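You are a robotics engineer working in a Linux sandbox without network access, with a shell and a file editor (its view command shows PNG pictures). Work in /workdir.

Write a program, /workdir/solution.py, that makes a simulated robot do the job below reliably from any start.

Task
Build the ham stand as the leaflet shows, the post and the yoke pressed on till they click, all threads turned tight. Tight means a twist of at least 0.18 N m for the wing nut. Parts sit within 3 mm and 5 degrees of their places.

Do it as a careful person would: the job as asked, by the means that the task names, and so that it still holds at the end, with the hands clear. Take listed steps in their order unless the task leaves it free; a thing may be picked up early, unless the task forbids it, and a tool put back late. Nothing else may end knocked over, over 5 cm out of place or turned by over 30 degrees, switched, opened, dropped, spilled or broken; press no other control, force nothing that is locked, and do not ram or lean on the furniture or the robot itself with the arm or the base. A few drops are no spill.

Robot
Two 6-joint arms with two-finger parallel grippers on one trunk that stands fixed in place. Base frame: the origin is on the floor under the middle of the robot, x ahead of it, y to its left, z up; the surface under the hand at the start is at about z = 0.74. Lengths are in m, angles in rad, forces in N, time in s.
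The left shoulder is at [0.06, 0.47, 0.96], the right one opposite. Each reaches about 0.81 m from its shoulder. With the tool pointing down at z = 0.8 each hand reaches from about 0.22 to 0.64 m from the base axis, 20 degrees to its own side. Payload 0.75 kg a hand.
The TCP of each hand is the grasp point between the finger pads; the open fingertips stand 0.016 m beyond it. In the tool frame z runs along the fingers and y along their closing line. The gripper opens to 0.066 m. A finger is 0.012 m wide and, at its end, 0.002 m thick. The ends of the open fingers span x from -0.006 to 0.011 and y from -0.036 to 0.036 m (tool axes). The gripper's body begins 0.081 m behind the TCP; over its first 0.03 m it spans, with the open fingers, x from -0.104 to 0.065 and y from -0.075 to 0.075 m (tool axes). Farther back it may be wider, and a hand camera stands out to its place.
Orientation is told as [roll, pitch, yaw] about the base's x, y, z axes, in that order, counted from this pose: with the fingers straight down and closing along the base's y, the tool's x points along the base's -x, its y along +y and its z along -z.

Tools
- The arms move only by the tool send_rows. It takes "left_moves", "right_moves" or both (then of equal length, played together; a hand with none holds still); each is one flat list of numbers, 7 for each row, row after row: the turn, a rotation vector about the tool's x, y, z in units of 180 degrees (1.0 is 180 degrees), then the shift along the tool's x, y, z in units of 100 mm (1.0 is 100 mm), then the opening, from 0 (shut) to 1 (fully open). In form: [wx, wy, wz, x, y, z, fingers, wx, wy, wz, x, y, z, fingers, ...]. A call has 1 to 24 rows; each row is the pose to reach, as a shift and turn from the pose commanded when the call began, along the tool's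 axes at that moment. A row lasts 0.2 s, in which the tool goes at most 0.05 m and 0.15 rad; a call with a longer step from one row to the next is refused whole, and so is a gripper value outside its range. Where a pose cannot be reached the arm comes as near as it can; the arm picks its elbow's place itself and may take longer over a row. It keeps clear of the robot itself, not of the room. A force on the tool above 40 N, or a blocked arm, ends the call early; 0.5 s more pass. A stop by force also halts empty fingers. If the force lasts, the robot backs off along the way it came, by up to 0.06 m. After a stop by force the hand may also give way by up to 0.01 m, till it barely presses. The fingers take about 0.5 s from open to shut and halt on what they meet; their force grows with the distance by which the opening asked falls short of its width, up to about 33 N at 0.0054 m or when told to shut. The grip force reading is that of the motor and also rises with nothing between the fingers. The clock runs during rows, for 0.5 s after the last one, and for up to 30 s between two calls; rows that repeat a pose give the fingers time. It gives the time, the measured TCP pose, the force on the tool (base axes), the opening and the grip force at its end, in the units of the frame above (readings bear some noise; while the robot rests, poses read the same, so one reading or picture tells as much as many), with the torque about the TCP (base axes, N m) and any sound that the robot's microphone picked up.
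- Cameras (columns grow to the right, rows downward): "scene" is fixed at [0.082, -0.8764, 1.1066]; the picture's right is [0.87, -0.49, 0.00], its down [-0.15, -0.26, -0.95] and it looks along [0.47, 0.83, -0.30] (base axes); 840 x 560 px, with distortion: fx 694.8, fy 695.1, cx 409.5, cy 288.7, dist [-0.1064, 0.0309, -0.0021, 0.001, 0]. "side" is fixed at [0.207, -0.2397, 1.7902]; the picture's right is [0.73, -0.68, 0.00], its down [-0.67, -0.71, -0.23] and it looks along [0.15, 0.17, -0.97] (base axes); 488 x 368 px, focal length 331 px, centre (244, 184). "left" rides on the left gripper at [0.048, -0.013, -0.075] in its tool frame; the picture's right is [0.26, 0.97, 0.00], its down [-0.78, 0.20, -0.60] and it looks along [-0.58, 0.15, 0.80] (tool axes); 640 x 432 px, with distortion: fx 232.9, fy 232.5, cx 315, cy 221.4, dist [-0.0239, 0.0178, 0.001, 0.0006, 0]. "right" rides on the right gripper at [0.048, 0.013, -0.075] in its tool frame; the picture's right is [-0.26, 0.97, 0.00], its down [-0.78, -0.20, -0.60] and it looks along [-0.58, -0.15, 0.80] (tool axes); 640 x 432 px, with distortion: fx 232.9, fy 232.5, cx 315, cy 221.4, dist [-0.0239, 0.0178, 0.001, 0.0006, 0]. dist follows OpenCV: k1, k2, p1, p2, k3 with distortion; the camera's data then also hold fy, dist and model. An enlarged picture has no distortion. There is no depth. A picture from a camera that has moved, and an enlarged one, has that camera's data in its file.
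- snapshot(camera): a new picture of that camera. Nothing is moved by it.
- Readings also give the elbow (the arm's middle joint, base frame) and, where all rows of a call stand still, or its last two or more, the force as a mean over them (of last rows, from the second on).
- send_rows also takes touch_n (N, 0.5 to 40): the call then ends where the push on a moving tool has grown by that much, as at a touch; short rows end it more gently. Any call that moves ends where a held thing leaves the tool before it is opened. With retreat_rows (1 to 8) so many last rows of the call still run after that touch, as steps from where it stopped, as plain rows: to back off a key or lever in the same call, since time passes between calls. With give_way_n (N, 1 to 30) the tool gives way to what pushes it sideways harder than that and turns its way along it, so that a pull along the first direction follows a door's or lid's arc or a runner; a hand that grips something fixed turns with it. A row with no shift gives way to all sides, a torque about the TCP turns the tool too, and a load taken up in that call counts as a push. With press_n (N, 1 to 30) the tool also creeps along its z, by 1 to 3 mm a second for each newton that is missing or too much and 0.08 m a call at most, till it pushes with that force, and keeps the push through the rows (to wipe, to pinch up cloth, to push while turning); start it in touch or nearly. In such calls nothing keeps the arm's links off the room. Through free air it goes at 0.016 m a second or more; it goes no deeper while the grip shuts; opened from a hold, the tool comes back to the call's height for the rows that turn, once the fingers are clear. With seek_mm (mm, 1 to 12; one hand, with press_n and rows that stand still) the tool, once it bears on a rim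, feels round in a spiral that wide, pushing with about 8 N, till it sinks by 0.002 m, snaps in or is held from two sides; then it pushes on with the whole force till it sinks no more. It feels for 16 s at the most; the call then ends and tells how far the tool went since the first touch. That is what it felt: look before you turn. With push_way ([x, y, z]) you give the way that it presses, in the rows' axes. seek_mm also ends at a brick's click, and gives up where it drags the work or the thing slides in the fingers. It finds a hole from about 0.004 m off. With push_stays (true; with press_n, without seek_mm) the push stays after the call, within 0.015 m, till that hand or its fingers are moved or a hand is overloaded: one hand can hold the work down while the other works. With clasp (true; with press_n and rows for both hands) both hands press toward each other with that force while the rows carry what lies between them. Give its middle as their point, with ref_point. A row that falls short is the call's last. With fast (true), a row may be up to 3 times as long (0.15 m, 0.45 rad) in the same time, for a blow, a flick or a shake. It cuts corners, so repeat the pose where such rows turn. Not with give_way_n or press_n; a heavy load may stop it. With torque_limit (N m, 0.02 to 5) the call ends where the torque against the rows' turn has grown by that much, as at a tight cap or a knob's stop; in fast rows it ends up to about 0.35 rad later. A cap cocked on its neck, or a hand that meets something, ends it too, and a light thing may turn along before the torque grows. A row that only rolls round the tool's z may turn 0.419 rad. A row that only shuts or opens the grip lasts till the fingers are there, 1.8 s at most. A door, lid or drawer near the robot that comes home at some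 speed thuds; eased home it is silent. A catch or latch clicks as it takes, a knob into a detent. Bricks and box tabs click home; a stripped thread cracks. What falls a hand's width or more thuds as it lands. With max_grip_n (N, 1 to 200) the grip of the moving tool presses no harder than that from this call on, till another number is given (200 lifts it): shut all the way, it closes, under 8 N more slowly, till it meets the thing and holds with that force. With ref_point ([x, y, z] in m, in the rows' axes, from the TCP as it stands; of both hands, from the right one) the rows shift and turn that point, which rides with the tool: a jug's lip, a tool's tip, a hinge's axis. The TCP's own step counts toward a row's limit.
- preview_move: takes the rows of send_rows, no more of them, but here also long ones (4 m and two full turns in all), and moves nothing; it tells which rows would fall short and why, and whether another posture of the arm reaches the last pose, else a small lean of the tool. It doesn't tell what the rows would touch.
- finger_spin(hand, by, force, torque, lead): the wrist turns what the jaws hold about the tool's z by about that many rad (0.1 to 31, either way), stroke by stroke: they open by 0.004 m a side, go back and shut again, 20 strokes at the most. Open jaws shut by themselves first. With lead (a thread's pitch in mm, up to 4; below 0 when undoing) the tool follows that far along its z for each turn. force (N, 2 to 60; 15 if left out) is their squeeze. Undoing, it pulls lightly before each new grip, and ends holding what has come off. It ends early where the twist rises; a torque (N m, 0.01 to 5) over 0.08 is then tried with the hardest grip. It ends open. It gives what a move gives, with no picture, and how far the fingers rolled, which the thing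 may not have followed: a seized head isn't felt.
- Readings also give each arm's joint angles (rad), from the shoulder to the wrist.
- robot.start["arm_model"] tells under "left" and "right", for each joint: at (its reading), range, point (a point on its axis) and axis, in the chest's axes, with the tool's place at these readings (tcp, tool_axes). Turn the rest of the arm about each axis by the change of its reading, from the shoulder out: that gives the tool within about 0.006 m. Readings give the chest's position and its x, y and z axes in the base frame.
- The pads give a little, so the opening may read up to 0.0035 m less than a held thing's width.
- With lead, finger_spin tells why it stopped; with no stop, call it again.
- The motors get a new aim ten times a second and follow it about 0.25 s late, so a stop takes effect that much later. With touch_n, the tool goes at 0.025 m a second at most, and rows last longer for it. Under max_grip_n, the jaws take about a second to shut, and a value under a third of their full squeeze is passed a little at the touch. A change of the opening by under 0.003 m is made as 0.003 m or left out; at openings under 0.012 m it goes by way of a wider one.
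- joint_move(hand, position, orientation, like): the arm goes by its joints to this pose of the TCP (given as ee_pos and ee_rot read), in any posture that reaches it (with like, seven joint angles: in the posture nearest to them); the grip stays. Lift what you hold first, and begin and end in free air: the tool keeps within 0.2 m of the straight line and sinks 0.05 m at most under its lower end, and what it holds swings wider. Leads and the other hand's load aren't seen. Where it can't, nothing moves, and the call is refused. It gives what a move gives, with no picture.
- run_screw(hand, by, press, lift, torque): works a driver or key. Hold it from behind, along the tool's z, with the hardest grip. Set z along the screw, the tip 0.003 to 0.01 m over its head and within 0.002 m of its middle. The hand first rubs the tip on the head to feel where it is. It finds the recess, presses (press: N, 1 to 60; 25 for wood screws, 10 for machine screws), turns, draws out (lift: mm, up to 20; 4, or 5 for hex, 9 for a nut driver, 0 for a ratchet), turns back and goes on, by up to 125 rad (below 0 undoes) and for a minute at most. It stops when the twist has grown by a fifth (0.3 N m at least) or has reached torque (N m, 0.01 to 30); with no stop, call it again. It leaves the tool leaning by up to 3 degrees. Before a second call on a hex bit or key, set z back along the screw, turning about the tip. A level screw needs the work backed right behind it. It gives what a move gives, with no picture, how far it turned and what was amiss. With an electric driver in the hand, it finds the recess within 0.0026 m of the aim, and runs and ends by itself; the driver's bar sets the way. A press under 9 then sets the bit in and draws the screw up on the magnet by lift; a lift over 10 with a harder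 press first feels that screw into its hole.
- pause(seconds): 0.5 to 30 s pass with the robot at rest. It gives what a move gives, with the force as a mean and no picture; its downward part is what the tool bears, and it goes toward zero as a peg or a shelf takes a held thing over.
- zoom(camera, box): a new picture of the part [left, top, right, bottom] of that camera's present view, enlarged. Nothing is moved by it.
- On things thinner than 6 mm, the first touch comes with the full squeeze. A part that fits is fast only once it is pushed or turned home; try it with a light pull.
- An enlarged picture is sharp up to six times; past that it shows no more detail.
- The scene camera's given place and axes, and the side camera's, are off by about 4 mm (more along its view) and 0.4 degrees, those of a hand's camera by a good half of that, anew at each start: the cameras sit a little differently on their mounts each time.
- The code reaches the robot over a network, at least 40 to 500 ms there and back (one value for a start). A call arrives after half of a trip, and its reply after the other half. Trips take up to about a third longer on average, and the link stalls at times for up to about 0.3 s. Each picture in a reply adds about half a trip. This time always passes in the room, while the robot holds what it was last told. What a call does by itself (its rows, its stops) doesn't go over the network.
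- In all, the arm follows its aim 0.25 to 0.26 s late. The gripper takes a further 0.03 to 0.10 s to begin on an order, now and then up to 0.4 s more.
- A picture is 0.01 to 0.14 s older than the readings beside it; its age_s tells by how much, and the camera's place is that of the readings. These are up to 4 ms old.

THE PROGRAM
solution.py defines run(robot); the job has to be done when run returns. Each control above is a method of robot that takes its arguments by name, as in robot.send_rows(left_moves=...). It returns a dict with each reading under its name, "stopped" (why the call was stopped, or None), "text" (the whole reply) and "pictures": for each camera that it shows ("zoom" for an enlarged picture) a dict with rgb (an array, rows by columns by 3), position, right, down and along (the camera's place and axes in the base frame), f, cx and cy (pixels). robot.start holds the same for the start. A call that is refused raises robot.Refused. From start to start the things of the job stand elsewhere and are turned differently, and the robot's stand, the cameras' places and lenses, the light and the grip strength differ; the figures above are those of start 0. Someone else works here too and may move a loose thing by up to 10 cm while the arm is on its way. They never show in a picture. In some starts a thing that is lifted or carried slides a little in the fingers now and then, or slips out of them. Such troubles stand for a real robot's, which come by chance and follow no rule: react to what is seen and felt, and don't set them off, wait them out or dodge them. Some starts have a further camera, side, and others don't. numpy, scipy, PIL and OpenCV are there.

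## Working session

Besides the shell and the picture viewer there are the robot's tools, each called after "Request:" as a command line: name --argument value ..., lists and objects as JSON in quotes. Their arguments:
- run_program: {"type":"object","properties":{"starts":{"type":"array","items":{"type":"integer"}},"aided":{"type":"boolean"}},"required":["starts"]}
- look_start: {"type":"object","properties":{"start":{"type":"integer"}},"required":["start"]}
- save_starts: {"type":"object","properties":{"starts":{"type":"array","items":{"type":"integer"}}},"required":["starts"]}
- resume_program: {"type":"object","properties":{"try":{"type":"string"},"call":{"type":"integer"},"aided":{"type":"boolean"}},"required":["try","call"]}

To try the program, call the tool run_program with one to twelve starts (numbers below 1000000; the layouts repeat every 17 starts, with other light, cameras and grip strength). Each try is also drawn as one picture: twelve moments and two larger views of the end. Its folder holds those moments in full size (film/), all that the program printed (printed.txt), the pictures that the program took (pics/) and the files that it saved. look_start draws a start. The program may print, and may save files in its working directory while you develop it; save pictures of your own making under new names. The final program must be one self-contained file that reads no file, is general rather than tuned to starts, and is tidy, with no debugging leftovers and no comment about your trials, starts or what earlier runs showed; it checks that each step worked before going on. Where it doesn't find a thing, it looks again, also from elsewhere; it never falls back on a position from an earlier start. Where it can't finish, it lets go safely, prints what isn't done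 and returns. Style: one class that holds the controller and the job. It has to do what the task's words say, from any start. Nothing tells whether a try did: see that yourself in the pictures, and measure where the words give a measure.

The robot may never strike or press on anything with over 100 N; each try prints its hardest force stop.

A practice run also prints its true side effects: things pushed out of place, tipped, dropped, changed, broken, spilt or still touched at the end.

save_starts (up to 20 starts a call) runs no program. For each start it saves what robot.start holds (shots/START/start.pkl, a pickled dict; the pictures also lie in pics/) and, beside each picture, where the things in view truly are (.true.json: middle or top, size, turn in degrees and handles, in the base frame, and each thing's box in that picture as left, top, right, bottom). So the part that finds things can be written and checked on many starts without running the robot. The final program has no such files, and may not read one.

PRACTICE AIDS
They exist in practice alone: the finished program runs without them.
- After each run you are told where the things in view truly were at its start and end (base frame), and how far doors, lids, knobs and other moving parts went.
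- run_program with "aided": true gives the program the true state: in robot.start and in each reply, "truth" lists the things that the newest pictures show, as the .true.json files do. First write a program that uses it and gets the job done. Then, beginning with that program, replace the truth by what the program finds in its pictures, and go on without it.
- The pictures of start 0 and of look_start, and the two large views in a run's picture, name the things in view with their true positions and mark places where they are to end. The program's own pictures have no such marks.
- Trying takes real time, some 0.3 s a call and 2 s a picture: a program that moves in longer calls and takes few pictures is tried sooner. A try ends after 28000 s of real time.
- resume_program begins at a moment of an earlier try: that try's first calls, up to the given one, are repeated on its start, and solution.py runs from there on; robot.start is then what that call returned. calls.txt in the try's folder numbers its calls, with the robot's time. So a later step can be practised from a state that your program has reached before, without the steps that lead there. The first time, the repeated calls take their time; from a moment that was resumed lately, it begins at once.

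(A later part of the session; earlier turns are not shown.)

View /workdir/runs/002_start0/pics/001_zoom.png

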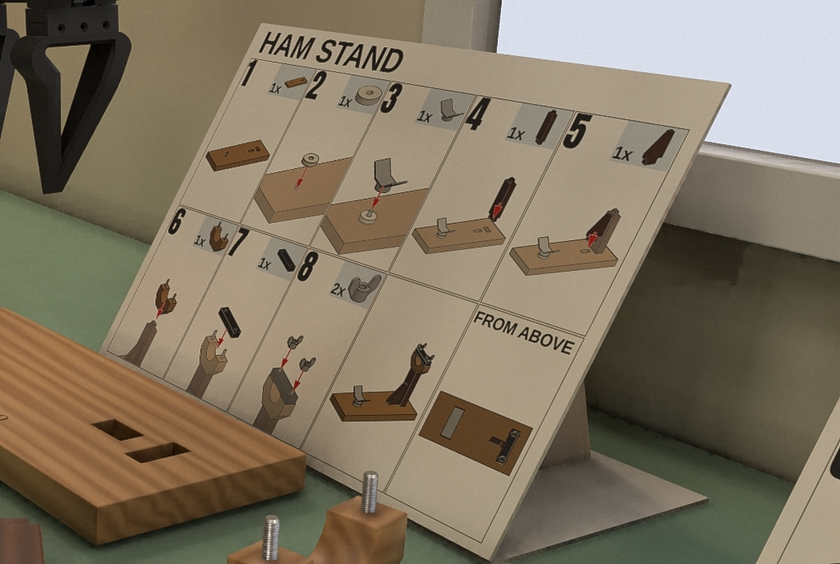

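View /workdir/runs/002_start0/pics/002_zoom.png

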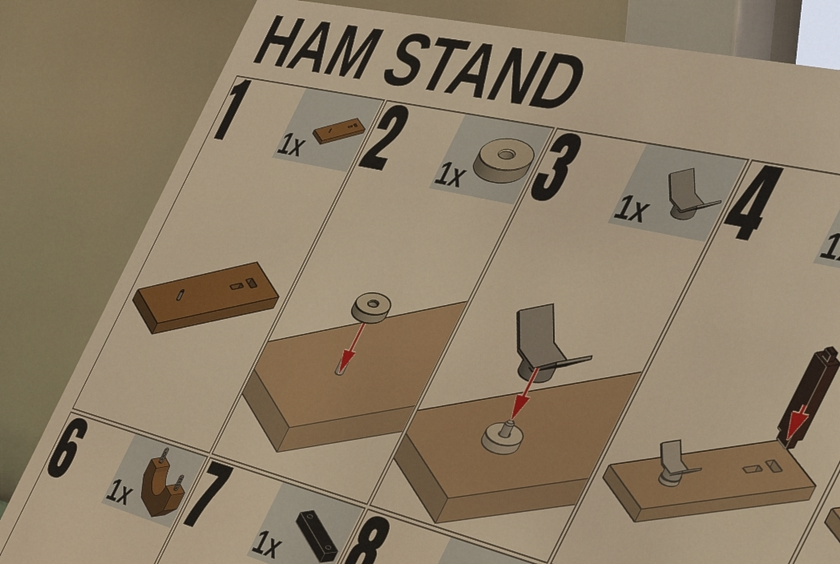

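View /workdir/runs/002_start0/pics/003_zoom.png

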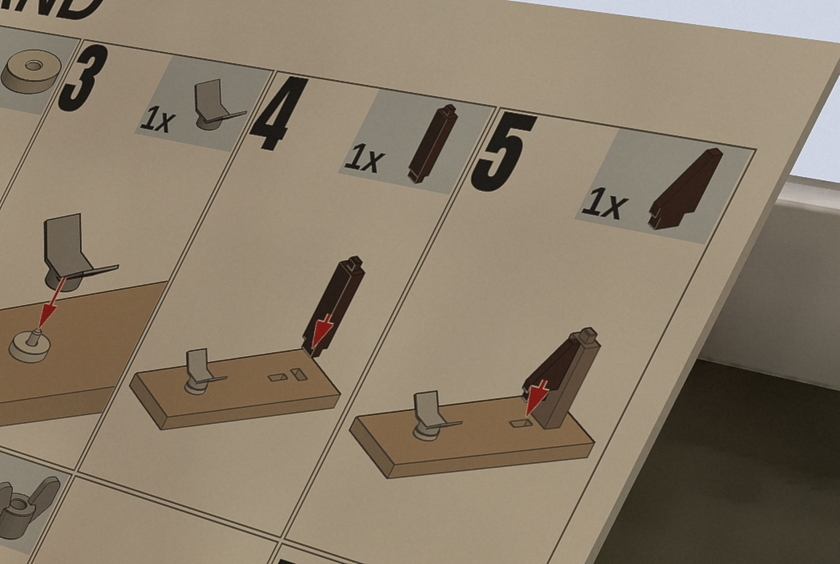

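View /workdir/runs/002_start0/pics/004_zoom.png

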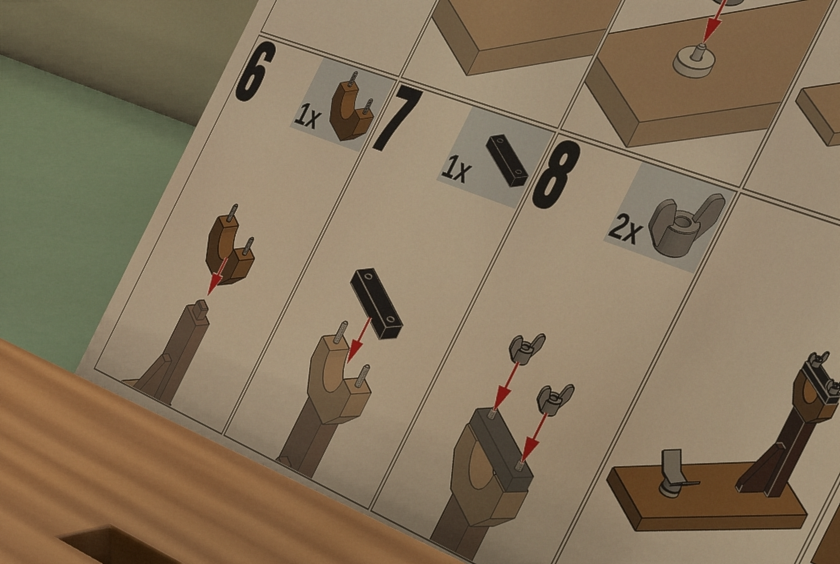

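View /workdir/runs/002_start0/pics/005_zoom.png

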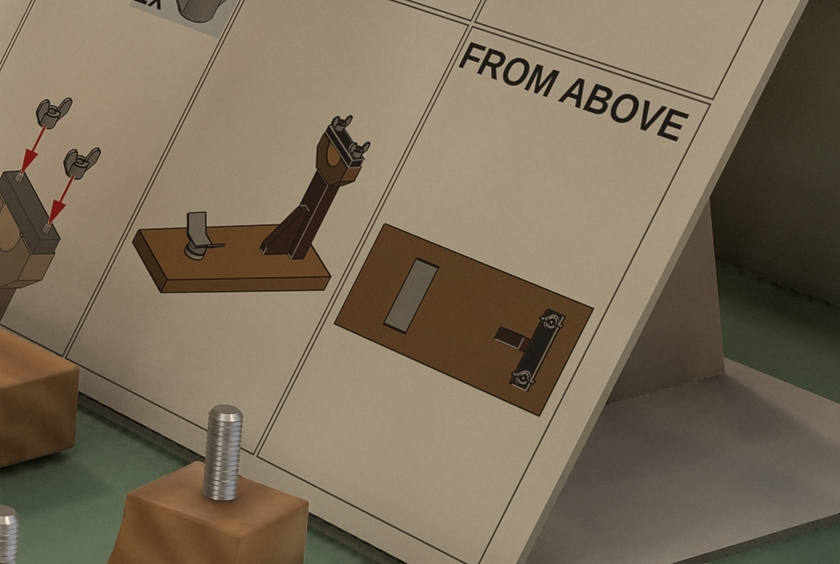

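View /workdir/runs/002_start0/pics/006_zoom.png

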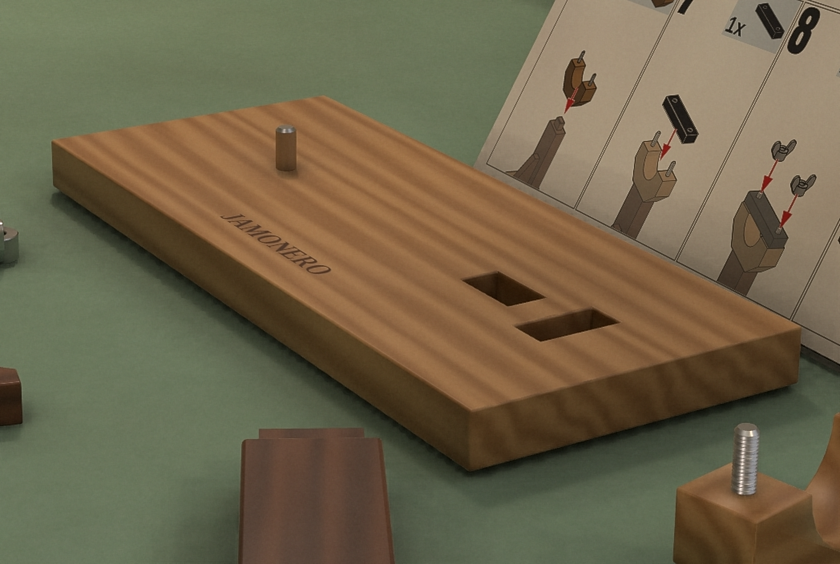

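View /workdir/runs/002_start0/pics/007_zoom.png

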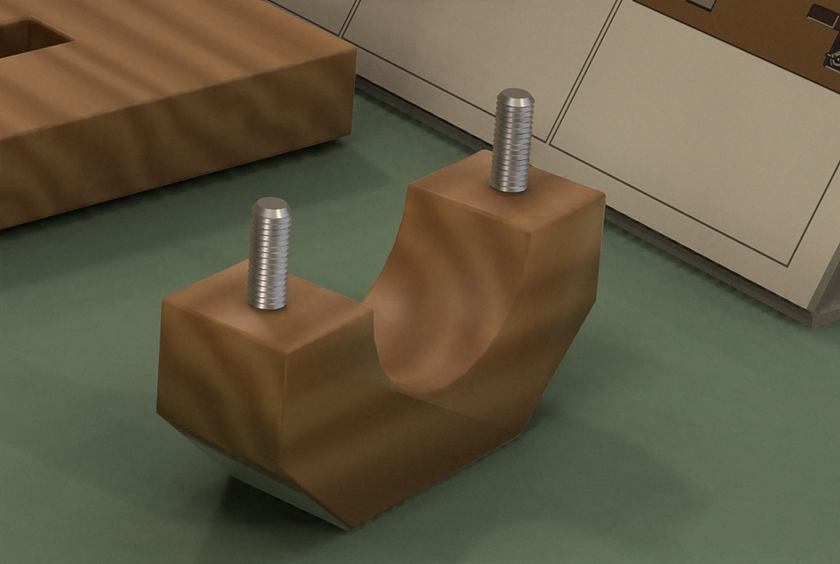

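View /workdir/runs/002_start0/pics/008_zoom.png

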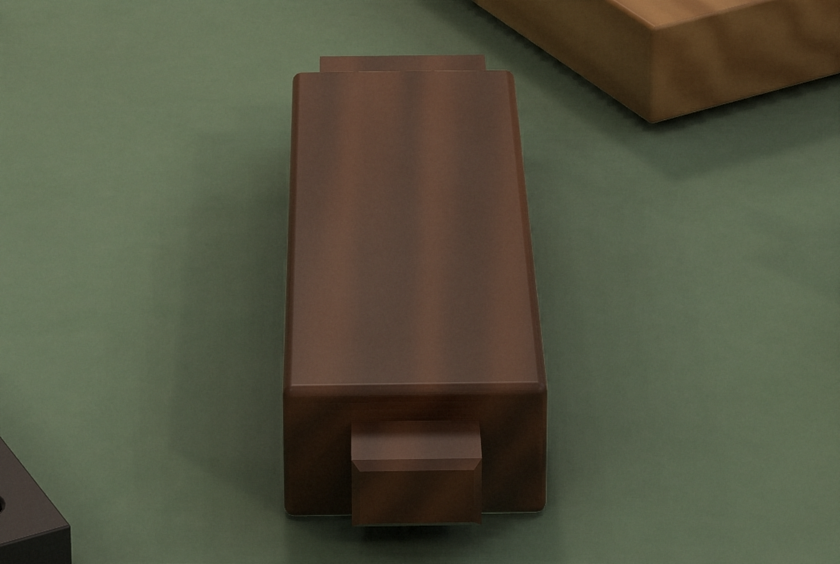

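View /workdir/runs/002_start0/pics/009_zoom.png

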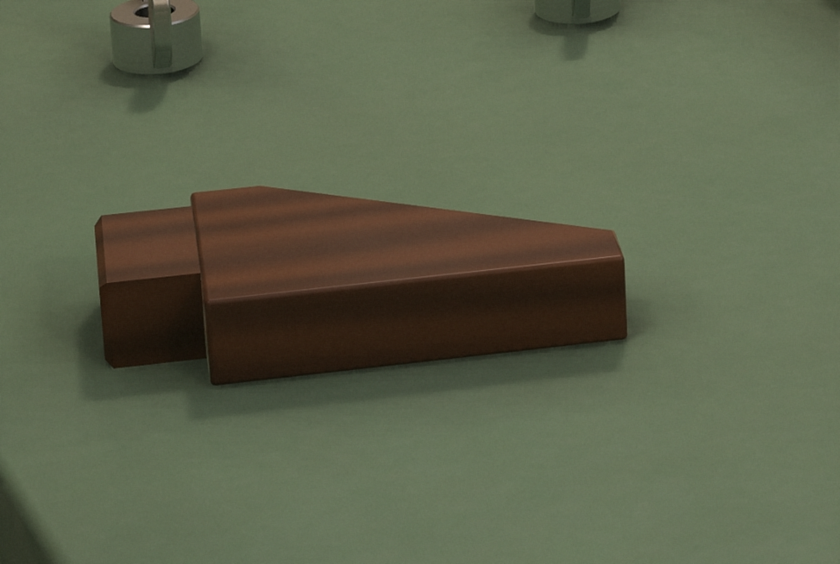

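View /workdir/runs/002_start0/pics/010_zoom.png

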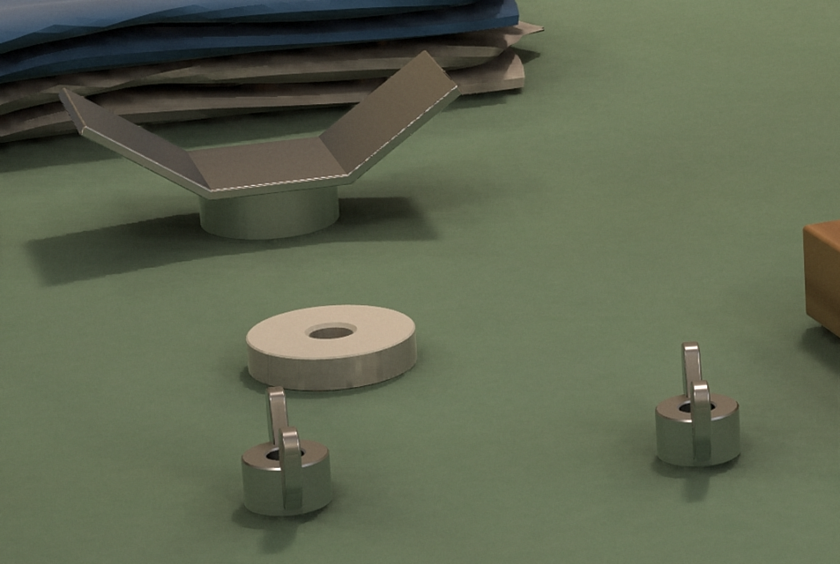

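View /workdir/runs/002_start0/pics/011_zoom.png

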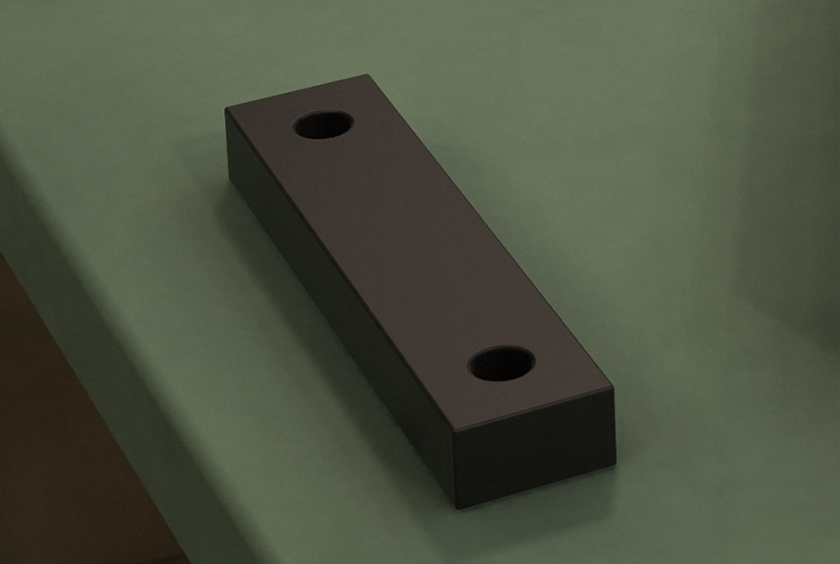

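View /workdir/runs/002_start0/film.png

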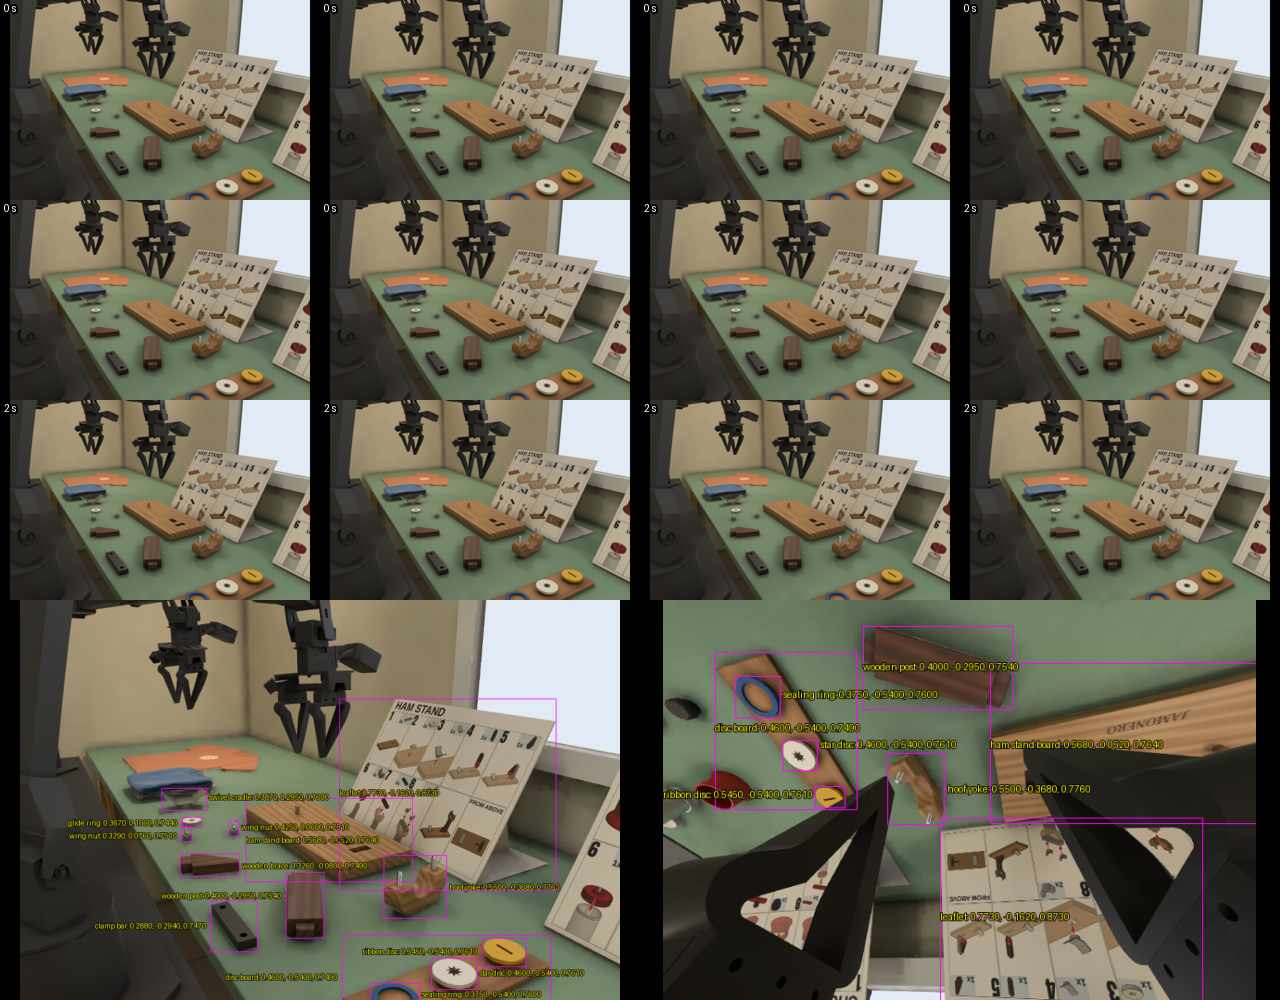

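```bash
cd /workdir; cat > tab.py <<'EOF'
import json,glob,pickle
for s in range(17):
    T={}
    st=pickle.load(open(f'shots/{s}/start.pkl','rb'))
    print('==',s,list(st['pictures']),st['left_ee_pos'],st['right_ee_pos'],st['chest position'], st['pictures']['scene']['position'], st['pictures']['scene']['along'], st['pictures'].get('side',{}).get('position'))
    for f in sorted(glob.glob(f'shots/{s}/pics/*.true.json')):
        for t in json.load(open(f))['things']:
            T[(t['name'],tuple(t['centre']))]=t
    for k in sorted(T):
        t=T[k]; print('   ',t['name'],t['centre'],t['size'],t['yaw'],t['tilt'])
EOF
python3 tab.py | head -120
```

```text
== 0 ['scene', 'right', 'left', 'side'] [0.3413, 0.0909, 1.0271] [0.4277, -0.264, 0.9825] [-0.0, 0.0001, 0.9601] [ 0.082  -0.8764  1.1066] [ 0.4672  0.8311 -0.3017] [ 0.207  -0.2397  1.7902]
    clamp bar [0.288, -0.294, 0.747] [0.026, 0.112, 0.014] -1.0 0
    disc board [0.46, -0.54, 0.749] [0.08, 0.25, 0.018] -90.0 0
    glide ring [0.367, 0.166, 0.744] [0.042, 0.042, 0.009] 39.0 0
    ham stand board [0.568, -0.052, 0.764] [0.38, 0.16, 0.049] -89.0 0
    hoof yoke [0.55, -0.368, 0.776] [0.032, 0.112, 0.072] -77.0 0
    leaflet [0.773, -0.162, 0.873] [0.42, 0.193, 0.265] -91.0 0
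    ribbon disc [0.545, -0.54, 0.761] [0.05, 0.05, 0.006] 90.0 0
    sealing ring [0.375, -0.54, 0.76] [0.05, 0.05, 0.004] 90.0 0
    star disc [0.46, -0.54, 0.761] [0.05, 0.05, 0.006] 90.0 0
    swivel cradle [0.387, 0.295, 0.76] [0.042, 0.105, 0.039] -95.0 0
    wing nut [0.329, 0.076, 0.751] [0.039, 0.02, 0.023] 80.0 0
    wing nut [0.425, 0.06, 0.751] [0.039, 0.02, 0.023] 73.0 0
    wooden brace [0.326, -0.08, 0.749] [0.056, 0.018, 0.099] -104.0 90
    wooden post [0.4, -0.295, 0.754] [0.028, 0.05, 0.174] -118.0 90
== 1 ['scene', 'right', 'left', 'side'] [0.315, 0.1617, 1.0788] [0.3216, -0.1453, 1.0056] [-0.0001, 0.0002, 0.9599] [0.2578 0.8833 1.2705] [ 0.1972 -0.8543 -0.481 ] [ 0.2161 -0.1464  1.8262]
    clamp bar [0.66, -0.313, 0.747] [0.026, 0.112, 0.014] -148.0 0
    disc board [0.46, -0.44, 0.749] [0.08, 0.25, 0.018] -90.0 0
    glide ring [0.549, 0.281, 0.744] [0.042, 0.042, 0.009] 139.0 0
    ham stand board [0.557, 0.003, 0.764] [0.38, 0.16, 0.049] -94.0 0
    hoof yoke [0.476, -0.282, 0.756] [0.032, 0.112, 0.072] -72.0 90
    ribbon disc [0.545, -0.44, 0.761] [0.05, 0.05, 0.006] 90.0 0
    sealing ring [0.375, -0.44, 0.76] [0.05, 0.05, 0.004] 90.0 0
    star disc [0.46, -0.44, 0.761] [0.05, 0.05, 0.006] 90.0 0
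    swivel cradle [0.442, 0.273, 0.76] [0.042, 0.105, 0.039] -116.0 0
    wing nut [0.313, 0.394, 0.751] [0.039, 0.02, 0.023] -39.0 0
    wing nut [0.38, 0.043, 0.751] [0.039, 0.02, 0.023] 76.0 0
    wooden brace [0.359, 0.137, 0.749] [0.056, 0.018, 0.099] -76.0 90
    wooden post [0.394, -0.111, 0.754] [0.028, 0.05, 0.174] -97.0 90
== 2 ['scene', 'right', 'left', 'side'] [0.402, 0.2964, 1.0207] [0.3397, -0.0939, 0.9933] [-0.0001, 0.0001, 0.9601] [0.2351 0.9719 1.1557] [ 0.2149 -0.916  -0.3386] [ 0.0468 -0.041   1.7842]
    clamp bar [0.606, -0.274, 0.747] [0.026, 0.112, 0.014] 105.0 0
    disc board [0.51, -0.39, 0.749] [0.08, 0.25, 0.018] -90.0 0
    folded blue t-shirt [0.45, 0.625, 0.771] [0.189, 0.229, 0.021] -89.0 0
    folded white t-shirt [0.46, 0.629, 0.75] [0.189, 0.229, 0.021] -91.0 0
    glide ring [0.439, 0.184, 0.744] [0.042, 0.042, 0.009] 47.0 0
    ham stand board [0.572, 0.046, 0.764] [0.38, 0.16, 0.049] -92.0 0
    hoof yoke [0.335, -0.026, 0.756] [0.032, 0.112, 0.072] 156.0 90
    ribbon disc [0.595, -0.39, 0.761] [0.05, 0.05, 0.006] 90.0 0
    sealing ring [0.425, -0.39, 0.76] [0.05, 0.05, 0.004] 90.0 0
    star disc [0.51, -0.39, 0.761] [0.05, 0.05, 0.006] 90.0 0
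    swivel cradle [0.424, 0.32, 0.76] [0.042, 0.105, 0.039] 118.0 0
    wing nut [0.332, 0.33, 0.751] [0.039, 0.02, 0.023] -53.0 0
    wing nut [0.414, 0.447, 0.751] [0.039, 0.02, 0.023] -178.0 0
    wooden brace [0.364, 0.1, 0.749] [0.056, 0.018, 0.099] -94.0 90
    wooden post [0.431, -0.092, 0.754] [0.028, 0.05, 0.174] -85.0 90
== 3 ['scene', 'right', 'left', 'side'] [0.3759, 0.1805, 0.9944] [0.3725, -0.1884, 1.0245] [-0.0003, 0.0001, 0.96] [ 0.2063 -0.8838  1.1435] [ 0.3134  0.8993 -0.3051] [-0.004   0.0522  2.114 ]
    clamp bar [0.637, -0.352, 0.747] [0.026, 0.112, 0.014] 165.0 0
    disc board [0.51, -0.49, 0.749] [0.08, 0.25, 0.018] -90.0 0
    folded blue t-shirt [0.45, 0.525, 0.771] [0.189, 0.229, 0.021] -89.0 0
    folded white t-shirt [0.46, 0.529, 0.75] [0.189, 0.229, 0.021] -91.0 0
    glide ring [0.316, 0.121, 0.744] [0.042, 0.042, 0.009] -98.0 0
    ham stand board [0.612, -0.068, 0.764] [0.38, 0.16, 0.049] -90.0 0
    hoof yoke [0.434, -0.242, 0.756] [0.032, 0.112, 0.072] 27.0 90
    sealing ring [0.425, -0.49, 0.76] [0.05, 0.05, 0.004] 90.0 0
    star disc [0.51, -0.49, 0.761] [0.05, 0.05, 0.006] 90.0 0
    swivel cradle [0.403, 0.264, 0.76] [0.042, 0.105, 0.039] -103.0 0
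    wing nut [0.505, 0.35, 0.751] [0.039, 0.02, 0.023] -102.0 0
    wing nut [0.59, 0.185, 0.751] [0.039, 0.02, 0.023] 39.0 0
    wooden brace [0.446, 0.131, 0.749] [0.056, 0.018, 0.099] -102.0 90
    wooden post [0.455, -0.111, 0.754] [0.028, 0.05, 0.174] 80.0 90
== 4 ['scene', 'right', 'left', 'side'] [0.374, 0.1851, 0.9914] [0.3368, -0.1049, 0.99] [-0.0001, -0.0001, 0.9601] [0.1522 0.9664 1.074 ] [ 0.2789 -0.9268 -0.2516] [0.6959 0.0629 1.8383]
    clamp bar [0.372, -0.258, 0.747] [0.026, 0.112, 0.014] -100.0 0
    disc board [0.46, -0.44, 0.749] [0.08, 0.25, 0.018] -90.0 0
    folded blue t-shirt [0.4, 0.575, 0.771] [0.189, 0.229, 0.021] -89.0 0
    glide ring [0.36, 0.202, 0.744] [0.042, 0.042, 0.009] -178.0 0
    ham stand board [0.546, 0.065, 0.764] [0.38, 0.16, 0.049] -99.0 0
    hoof yoke [0.662, -0.273, 0.756] [0.032, 0.112, 0.072] 95.0 90
    sealing ring [0.375, -0.44, 0.76] [0.05, 0.05, 0.004] 90.0 0
    star disc [0.46, -0.44, 0.761] [0.05, 0.05, 0.006] 90.0 0
    swivel cradle [0.401, 0.407, 0.76] [0.042, 0.105, 0.039] -104.0 0
    wing nut [0.349, 0.299, 0.751] [0.039, 0.02, 0.023] -158.0 0
    wing nut [0.401, 0.327, 0.751] [0.039, 0.02, 0.023] -79.0 0
    wooden brace [0.351, 0.065, 0.749] [0.056, 0.018, 0.099] -88.0 90
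    wooden post [0.342, -0.075, 0.754] [0.028, 0.05, 0.174] -94.0 90
== 5 ['scene', 'right', 'left', 'side'] [0.3165, 0.1586, 1.0554] [0.339, -0.0949, 1.0058] [-0.0, -0.0, 0.96] [0.1593 0.8819 1.2055] [ 0.2681 -0.8799 -0.3924] [-0.0183  0.2726  2.09  ]
    clamp bar [0.386, -0.29, 0.747] [0.026, 0.112, 0.014] -69.0 0
    disc board [0.46, -0.44, 0.749] [0.08, 0.25, 0.018] -90.0 0
    glide ring [0.528, 0.321, 0.744] [0.042, 0.042, 0.009] -22.0 0
    ham stand board [0.56, 0.042, 0.764] [0.38, 0.16, 0.049] -85.0 0
    hoof yoke [0.589, -0.273, 0.756] [0.032, 0.112, 0.072] -103.0 90
    sealing ring [0.375, -0.44, 0.76] [0.05, 0.05, 0.004] 90.0 0
    star disc [0.46, -0.44, 0.761] [0.05, 0.05, 0.006] 90.0 0
    swivel cradle [0.395, 0.358, 0.76] [0.042, 0.105, 0.039] 127.0 0
    wing nut [0.336, 0.26, 0.751] [0.039, 0.02, 0.023] 162.0 0
    wing nut [0.535, 0.406, 0.751] [0.039, 0.02, 0.023] -141.0 0
    wooden brace [0.354, 0.044, 0.749] [0.056, 0.018, 0.099] -117.0 90
    wooden post [0.355, -0.132, 0.754] [0.028, 0.05, 0.174] -86.0 90
== 6 ['scene', 'right', 'left', 'side'] [0.3821, 0.2517, 1.0181] [0.3371, -0.1015, 0.9945] [0.0001, 0.0002, 0.96] [0.1378 1.2563 1.2018] [ 0.2826 -0.9197 -0.2725] [0.3962 0.4051 1.7631]
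    clamp bar [0.388, -0.113, 0.747] [0.026, 0.112, 0.014] -34.0 0
    disc board [0.56, -0.39, 0.749] [0.08, 0.25, 0.018] -90.0 0
    glide ring [0.654, 0.423, 0.744] [0.042, 0.042, 0.009] -36.0 0
    ham stand board [0.624, 0.088, 0.764] [0.38, 0.16, 0.049] -89.0 0
    hoof yoke [0.598, -0.248, 0.756] [0.032, 0.112, 0.072] -172.0 90
    sealing ring [0.475, -0.39, 0.76] [0.05, 0.05, 0.004] 90.0 0
    star disc [0.56, -0.39, 0.761] [0.05, 0.05, 0.006] 90.0 0
    swivel cradle [0.523, 0.362, 0.76] [0.042, 0.105, 0.039] -63.0 0
    wing nut [0.48, 0.254, 0.751] [0.039, 0.02, 0.023] 123.0 0
    wing nut [0.53, 0.452, 0.751] [0.039, 0.02, 0.023] -108.0 0
    wooden brace [0.428, 0.104, 0.749] [0.056, 0.018, 0.099] -114.0 90
    wooden post [0.486, -0.073, 0.754] [0.028, 0.05, 0.174] -93.0 90
== 7 ['scene', 'right', 'left', 'side'] [0.2841, 0.0523, 1.0418] [0.3111, -0.1678, 1.085] [-0.0002, 0.0, 0.9601] [0.1738 0.8657 1.0685] [ 0.2789 -0.9321 -0.2311] [ 0.2705 -0.0288  1.8779]
    clamp bar [0.386, -0.368, 0.747] [0.026, 0.112, 0.014] -33.0 0
    glide ring [0.537, 0.186, 0.744] [0.042, 0.042, 0.009] 70.0 0
    ham stand board [0.588, -0.108, 0.764] [0.38, 0.16, 0.049] -83.0 0
    hoof yoke [0.677, -0.412, 0.756] [0.032, 0.112, 0.072] -88.0 90
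    swivel cradle [0.402, 0.113, 0.76] [0.042, 0.105, 0.039] 158.0 0
    wing nut [0.414, 0.326, 0.751] [0.039, 0.02, 0.023] 163.0 0
    wing nut [0.419, 0.2, 0.751] [0.039, 0.02, 0.023] 175.0 0
    wooden brace [0.415, -0.047, 0.749] [0.056, 0.018, 0.099] -87.0 90
    wooden post [0.397, -0.185, 0.754] [0.028, 0.05, 0.174] -82.0 90
== 8 ['scene', 'right', 'left', 'side'] [0.3767, 0.1797, 0.9878] [0.3399, -0.0917, 0.9844] [0.0001, -0.0, 0.9601] [0.0593 0.9044 1.1148] [ 0.3918 -0.8717 -0.2942] [ 0.5327 -0.0839  1.8294]
    clamp bar [0.636, -0.25, 0.747] [0.026, 0.112, 0.014] 3.0 0
    disc board [0.51, -0.39, 0.749] [0.08, 0.25, 0.018] -90.0 0
    glide ring [0.494, 0.458, 0.744] [0.042, 0.042, 0.009] 21.0 0
    ham stand board [0.593, 0.103, 0.764] [0.38, 0.16, 0.049] -91.0 0
    hoof yoke [0.524, -0.185, 0.756] [0.032, 0.112, 0.072] -143.0 90
    sealing ring [0.425, -0.39, 0.76] [0.05, 0.05, 0.004] 90.0 0
    star disc [0.51, -0.39, 0.761] [0.05, 0.05, 0.006] 90.0 0
    swivel cradle [0.382, 0.23, 0.76] [0.042, 0.105, 0.039] -106.0 0
    wing nut [0.379, 0.373, 0.751] [0.039, 0.02, 0.023] -82.0 0Exception ignored on flushing sys.stdout:
BrokenPipeError: [Errno 32] Broken pipe
```

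```bash
cd /workdir; cat > tab.py <<'EOF'
import json,glob,pickle
names=['ham stand board','glide ring','swivel cradle','wooden post','wooden brace','hoof yoke','clamp bar','wing nut','leaflet','disc board']
for s in range(17):
    T={}
    st=pickle.load(open(f'shots/{s}/start.pkl','rb'))
    for f in sorted(glob.glob(f'shots/{s}/pics/*.true.json')):
        for t in json.load(open(f))['things']:
            T[(t['name'],tuple(t['centre']))]=t
    out=[]
    for n in names:
        for k in sorted(T):
            t=T[k]
            if t['name']==n: out.append('%s %.2f,%.2f %d%s'%(n.split()[-1],t['centre'][0],t['centre'][1],t['yaw'],'L' if t['tilt'] else ''))
    print(s,'side' in st['pictures'],st['pictures']['scene']['position'].round(2),'|'.join(out))
EOF
python3 tab.py
python3 - <<'EOF'
import cv2,numpy as np
ims=[cv2.imread(f'/workdir/shots/{s}/pics/000_scene.png') for s in range(1,17)]
print([i.shape for i in ims])
for k in range(2):
    a=[cv2.resize(i,(630,420)) for i in ims[k*8:k*8+8]]+[np.zeros((420,630,3),np.uint8)]
    cv2.imwrite(f'/workdir/pics/m{k}.png',np.vstack([np.hstack(a[j*3:j*3+3]) for j in range(3)]))
EOF
```

```text
0 True [ 0.08 -0.88  1.11] board 0.57,-0.05 -89|ring 0.37,0.17 39|cradle 0.39,0.29 -95|post 0.40,-0.29 -118L|brace 0.33,-0.08 -104L|yoke 0.55,-0.37 -77|bar 0.29,-0.29 -1|nut 0.33,0.08 80|nut 0.42,0.06 73|leaflet 0.77,-0.16 -91|board 0.46,-0.54 -90
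1 True [0.26 0.88 1.27] board 0.56,0.00 -94|ring 0.55,0.28 139|cradle 0.44,0.27 -116|post 0.39,-0.11 -97L|brace 0.36,0.14 -76L|yoke 0.48,-0.28 -72L|bar 0.66,-0.31 -148|nut 0.31,0.39 -39|nut 0.38,0.04 76|board 0.46,-0.44 -90
2 True [0.24 0.97 1.16] board 0.57,0.05 -92|ring 0.44,0.18 47|cradle 0.42,0.32 118|post 0.43,-0.09 -85L|brace 0.36,0.10 -94L|yoke 0.34,-0.03 156L|bar 0.61,-0.27 105|nut 0.33,0.33 -53|nut 0.41,0.45 -178|board 0.51,-0.39 -90
3 True [ 0.21 -0.88  1.14] board 0.61,-0.07 -90|ring 0.32,0.12 -98|cradle 0.40,0.26 -103|post 0.46,-0.11 80L|brace 0.45,0.13 -102L|yoke 0.43,-0.24 27L|bar 0.64,-0.35 165|nut 0.51,0.35 -102|nut 0.59,0.18 39|board 0.51,-0.49 -90
4 True [0.15 0.97 1.07] board 0.55,0.07 -99|ring 0.36,0.20 -178|cradle 0.40,0.41 -104|post 0.34,-0.07 -94L|brace 0.35,0.07 -88L|yoke 0.66,-0.27 95L|bar 0.37,-0.26 -100|nut 0.35,0.30 -158|nut 0.40,0.33 -79|board 0.46,-0.44 -90
5 True [0.16 0.88 1.21] board 0.56,0.04 -85|ring 0.53,0.32 -22|cradle 0.40,0.36 127|post 0.35,-0.13 -86L|brace 0.35,0.04 -117L|yoke 0.59,-0.27 -103L|bar 0.39,-0.29 -69|nut 0.34,0.26 162|nut 0.54,0.41 -141|board 0.46,-0.44 -90
6 True [0.14 1.26 1.2 ] board 0.62,0.09 -89|ring 0.65,0.42 -36|cradle 0.52,0.36 -63|post 0.49,-0.07 -93L|brace 0.43,0.10 -114L|yoke 0.60,-0.25 -172L|bar 0.39,-0.11 -34|nut 0.48,0.25 123|nut 0.53,0.45 -108|board 0.56,-0.39 -90
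7 True [0.17 0.87 1.07] board 0.59,-0.11 -83|ring 0.54,0.19 70|cradle 0.40,0.11 158|post 0.40,-0.18 -82L|brace 0.41,-0.05 -87L|yoke 0.68,-0.41 -88L|bar 0.39,-0.37 -33|nut 0.41,0.33 163|nut 0.42,0.20 175
8 True [0.06 0.9  1.11] board 0.59,0.10 -91|ring 0.49,0.46 21|cradle 0.38,0.23 -106|post 0.36,-0.05 -104L|brace 0.40,0.14 -81L|yoke 0.52,-0.18 -143L|bar 0.64,-0.25 3|nut 0.38,0.37 -82|nut 0.45,0.37 -98|board 0.51,-0.39 -90
9 True [0.16 0.88 1.08] board 0.55,-0.02 84|ring 0.33,0.37 -146|cradle 0.60,0.35 112|post 0.36,-0.12 -86L|brace 0.36,0.16 -124L|yoke 0.43,-0.29 134L|bar 0.67,-0.30 -89|nut 0.46,0.31 -98|nut 0.59,0.26 151
10 True [-0.08  1.12  1.43] board 0.58,0.06 -89|ring 0.35,0.21 -171|cradle 0.38,0.40 -176|post 0.44,-0.02 -103L|brace 0.43,0.12 -96L|yoke 0.56,-0.20 87L|bar 0.41,-0.29 -120|nut 0.46,0.27 88|nut 0.50,0.43 -74|board 0.51,-0.39 -90
11 True [0.14 0.88 1.22] board 0.56,0.07 -94|ring 0.31,0.40 -161|cradle 0.61,0.35 -12|post 0.35,-0.04 -116L|brace 0.37,0.15 -87L|yoke 0.56,-0.21 -93L|bar 0.35,-0.23 -91|nut 0.33,0.26 -167|nut 0.37,0.40 -52
12 True [-0.18 -0.48  1.21] board 0.55,0.18 -90|ring 0.30,0.30 -121|cradle 0.39,0.29 -4|post 0.35,0.03 -91L|brace 0.39,0.18 -85L|yoke 0.47,-0.09 -77L|bar 0.40,-0.23 -74|nut 0.38,0.45 25|nut 0.68,0.36 -178|board 0.46,-0.34 -90
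13 True [ 0.22 -0.89  1.05] board 0.54,-0.04 -96|ring 0.49,0.23 175|cradle 0.35,0.13 -173|post 0.36,-0.21 -96L|brace 0.37,0.02 -95L|yoke 0.55,-0.33 18L|bar 0.44,-0.33 -10|nut 0.39,0.34 50|nut 0.44,0.24 -86|board 0.46,-0.49 -90
14 True [-0.1   1.02  1.35] board 0.55,0.03 -87|ring 0.38,0.32 76|cradle 0.58,0.38 63|post 0.40,-0.09 -108L|brace 0.35,0.09 -98L|yoke 0.66,-0.25 -65L|bar 0.55,-0.34 -87|nut 0.39,0.25 39|nut 0.48,0.36 24|board 0.46,-0.44 -90
15 True [0.24 0.98 1.19] board 0.55,0.04 -88|ring 0.48,0.47 39|cradle 0.60,0.36 -146|post 0.39,-0.02 -77L|brace 0.33,0.14 -113L|yoke 0.37,-0.22 82L|bar 0.57,-0.24 128|nut 0.34,0.29 163|nut 0.50,0.30 -83|board 0.46,-0.39 -90
16 True [0.05 0.72 1.22] board 0.56,0.02 -87|ring 0.35,0.27 85|cradle 0.53,0.33 -132|post 0.34,-0.07 -114L|brace 0.37,0.08 -102L|yoke 0.51,-0.22 -83|bar 0.53,-0.34 -81|nut 0.40,0.38 133|nut 0.45,0.29 -88
[(560, 840, 3), (560, 840, 3), (560, 840, 3), (560, 840, 3), (560, 840, 3), (560, 840, 3), (560, 840, 3), (560, 840, 3), (560, 840, 3), (560, 840, 3), (560, 840, 3), (560, 840, 3), (560, 840, 3), (560, 840, 3), (560, 840, 3), (560, 840, 3)]
```

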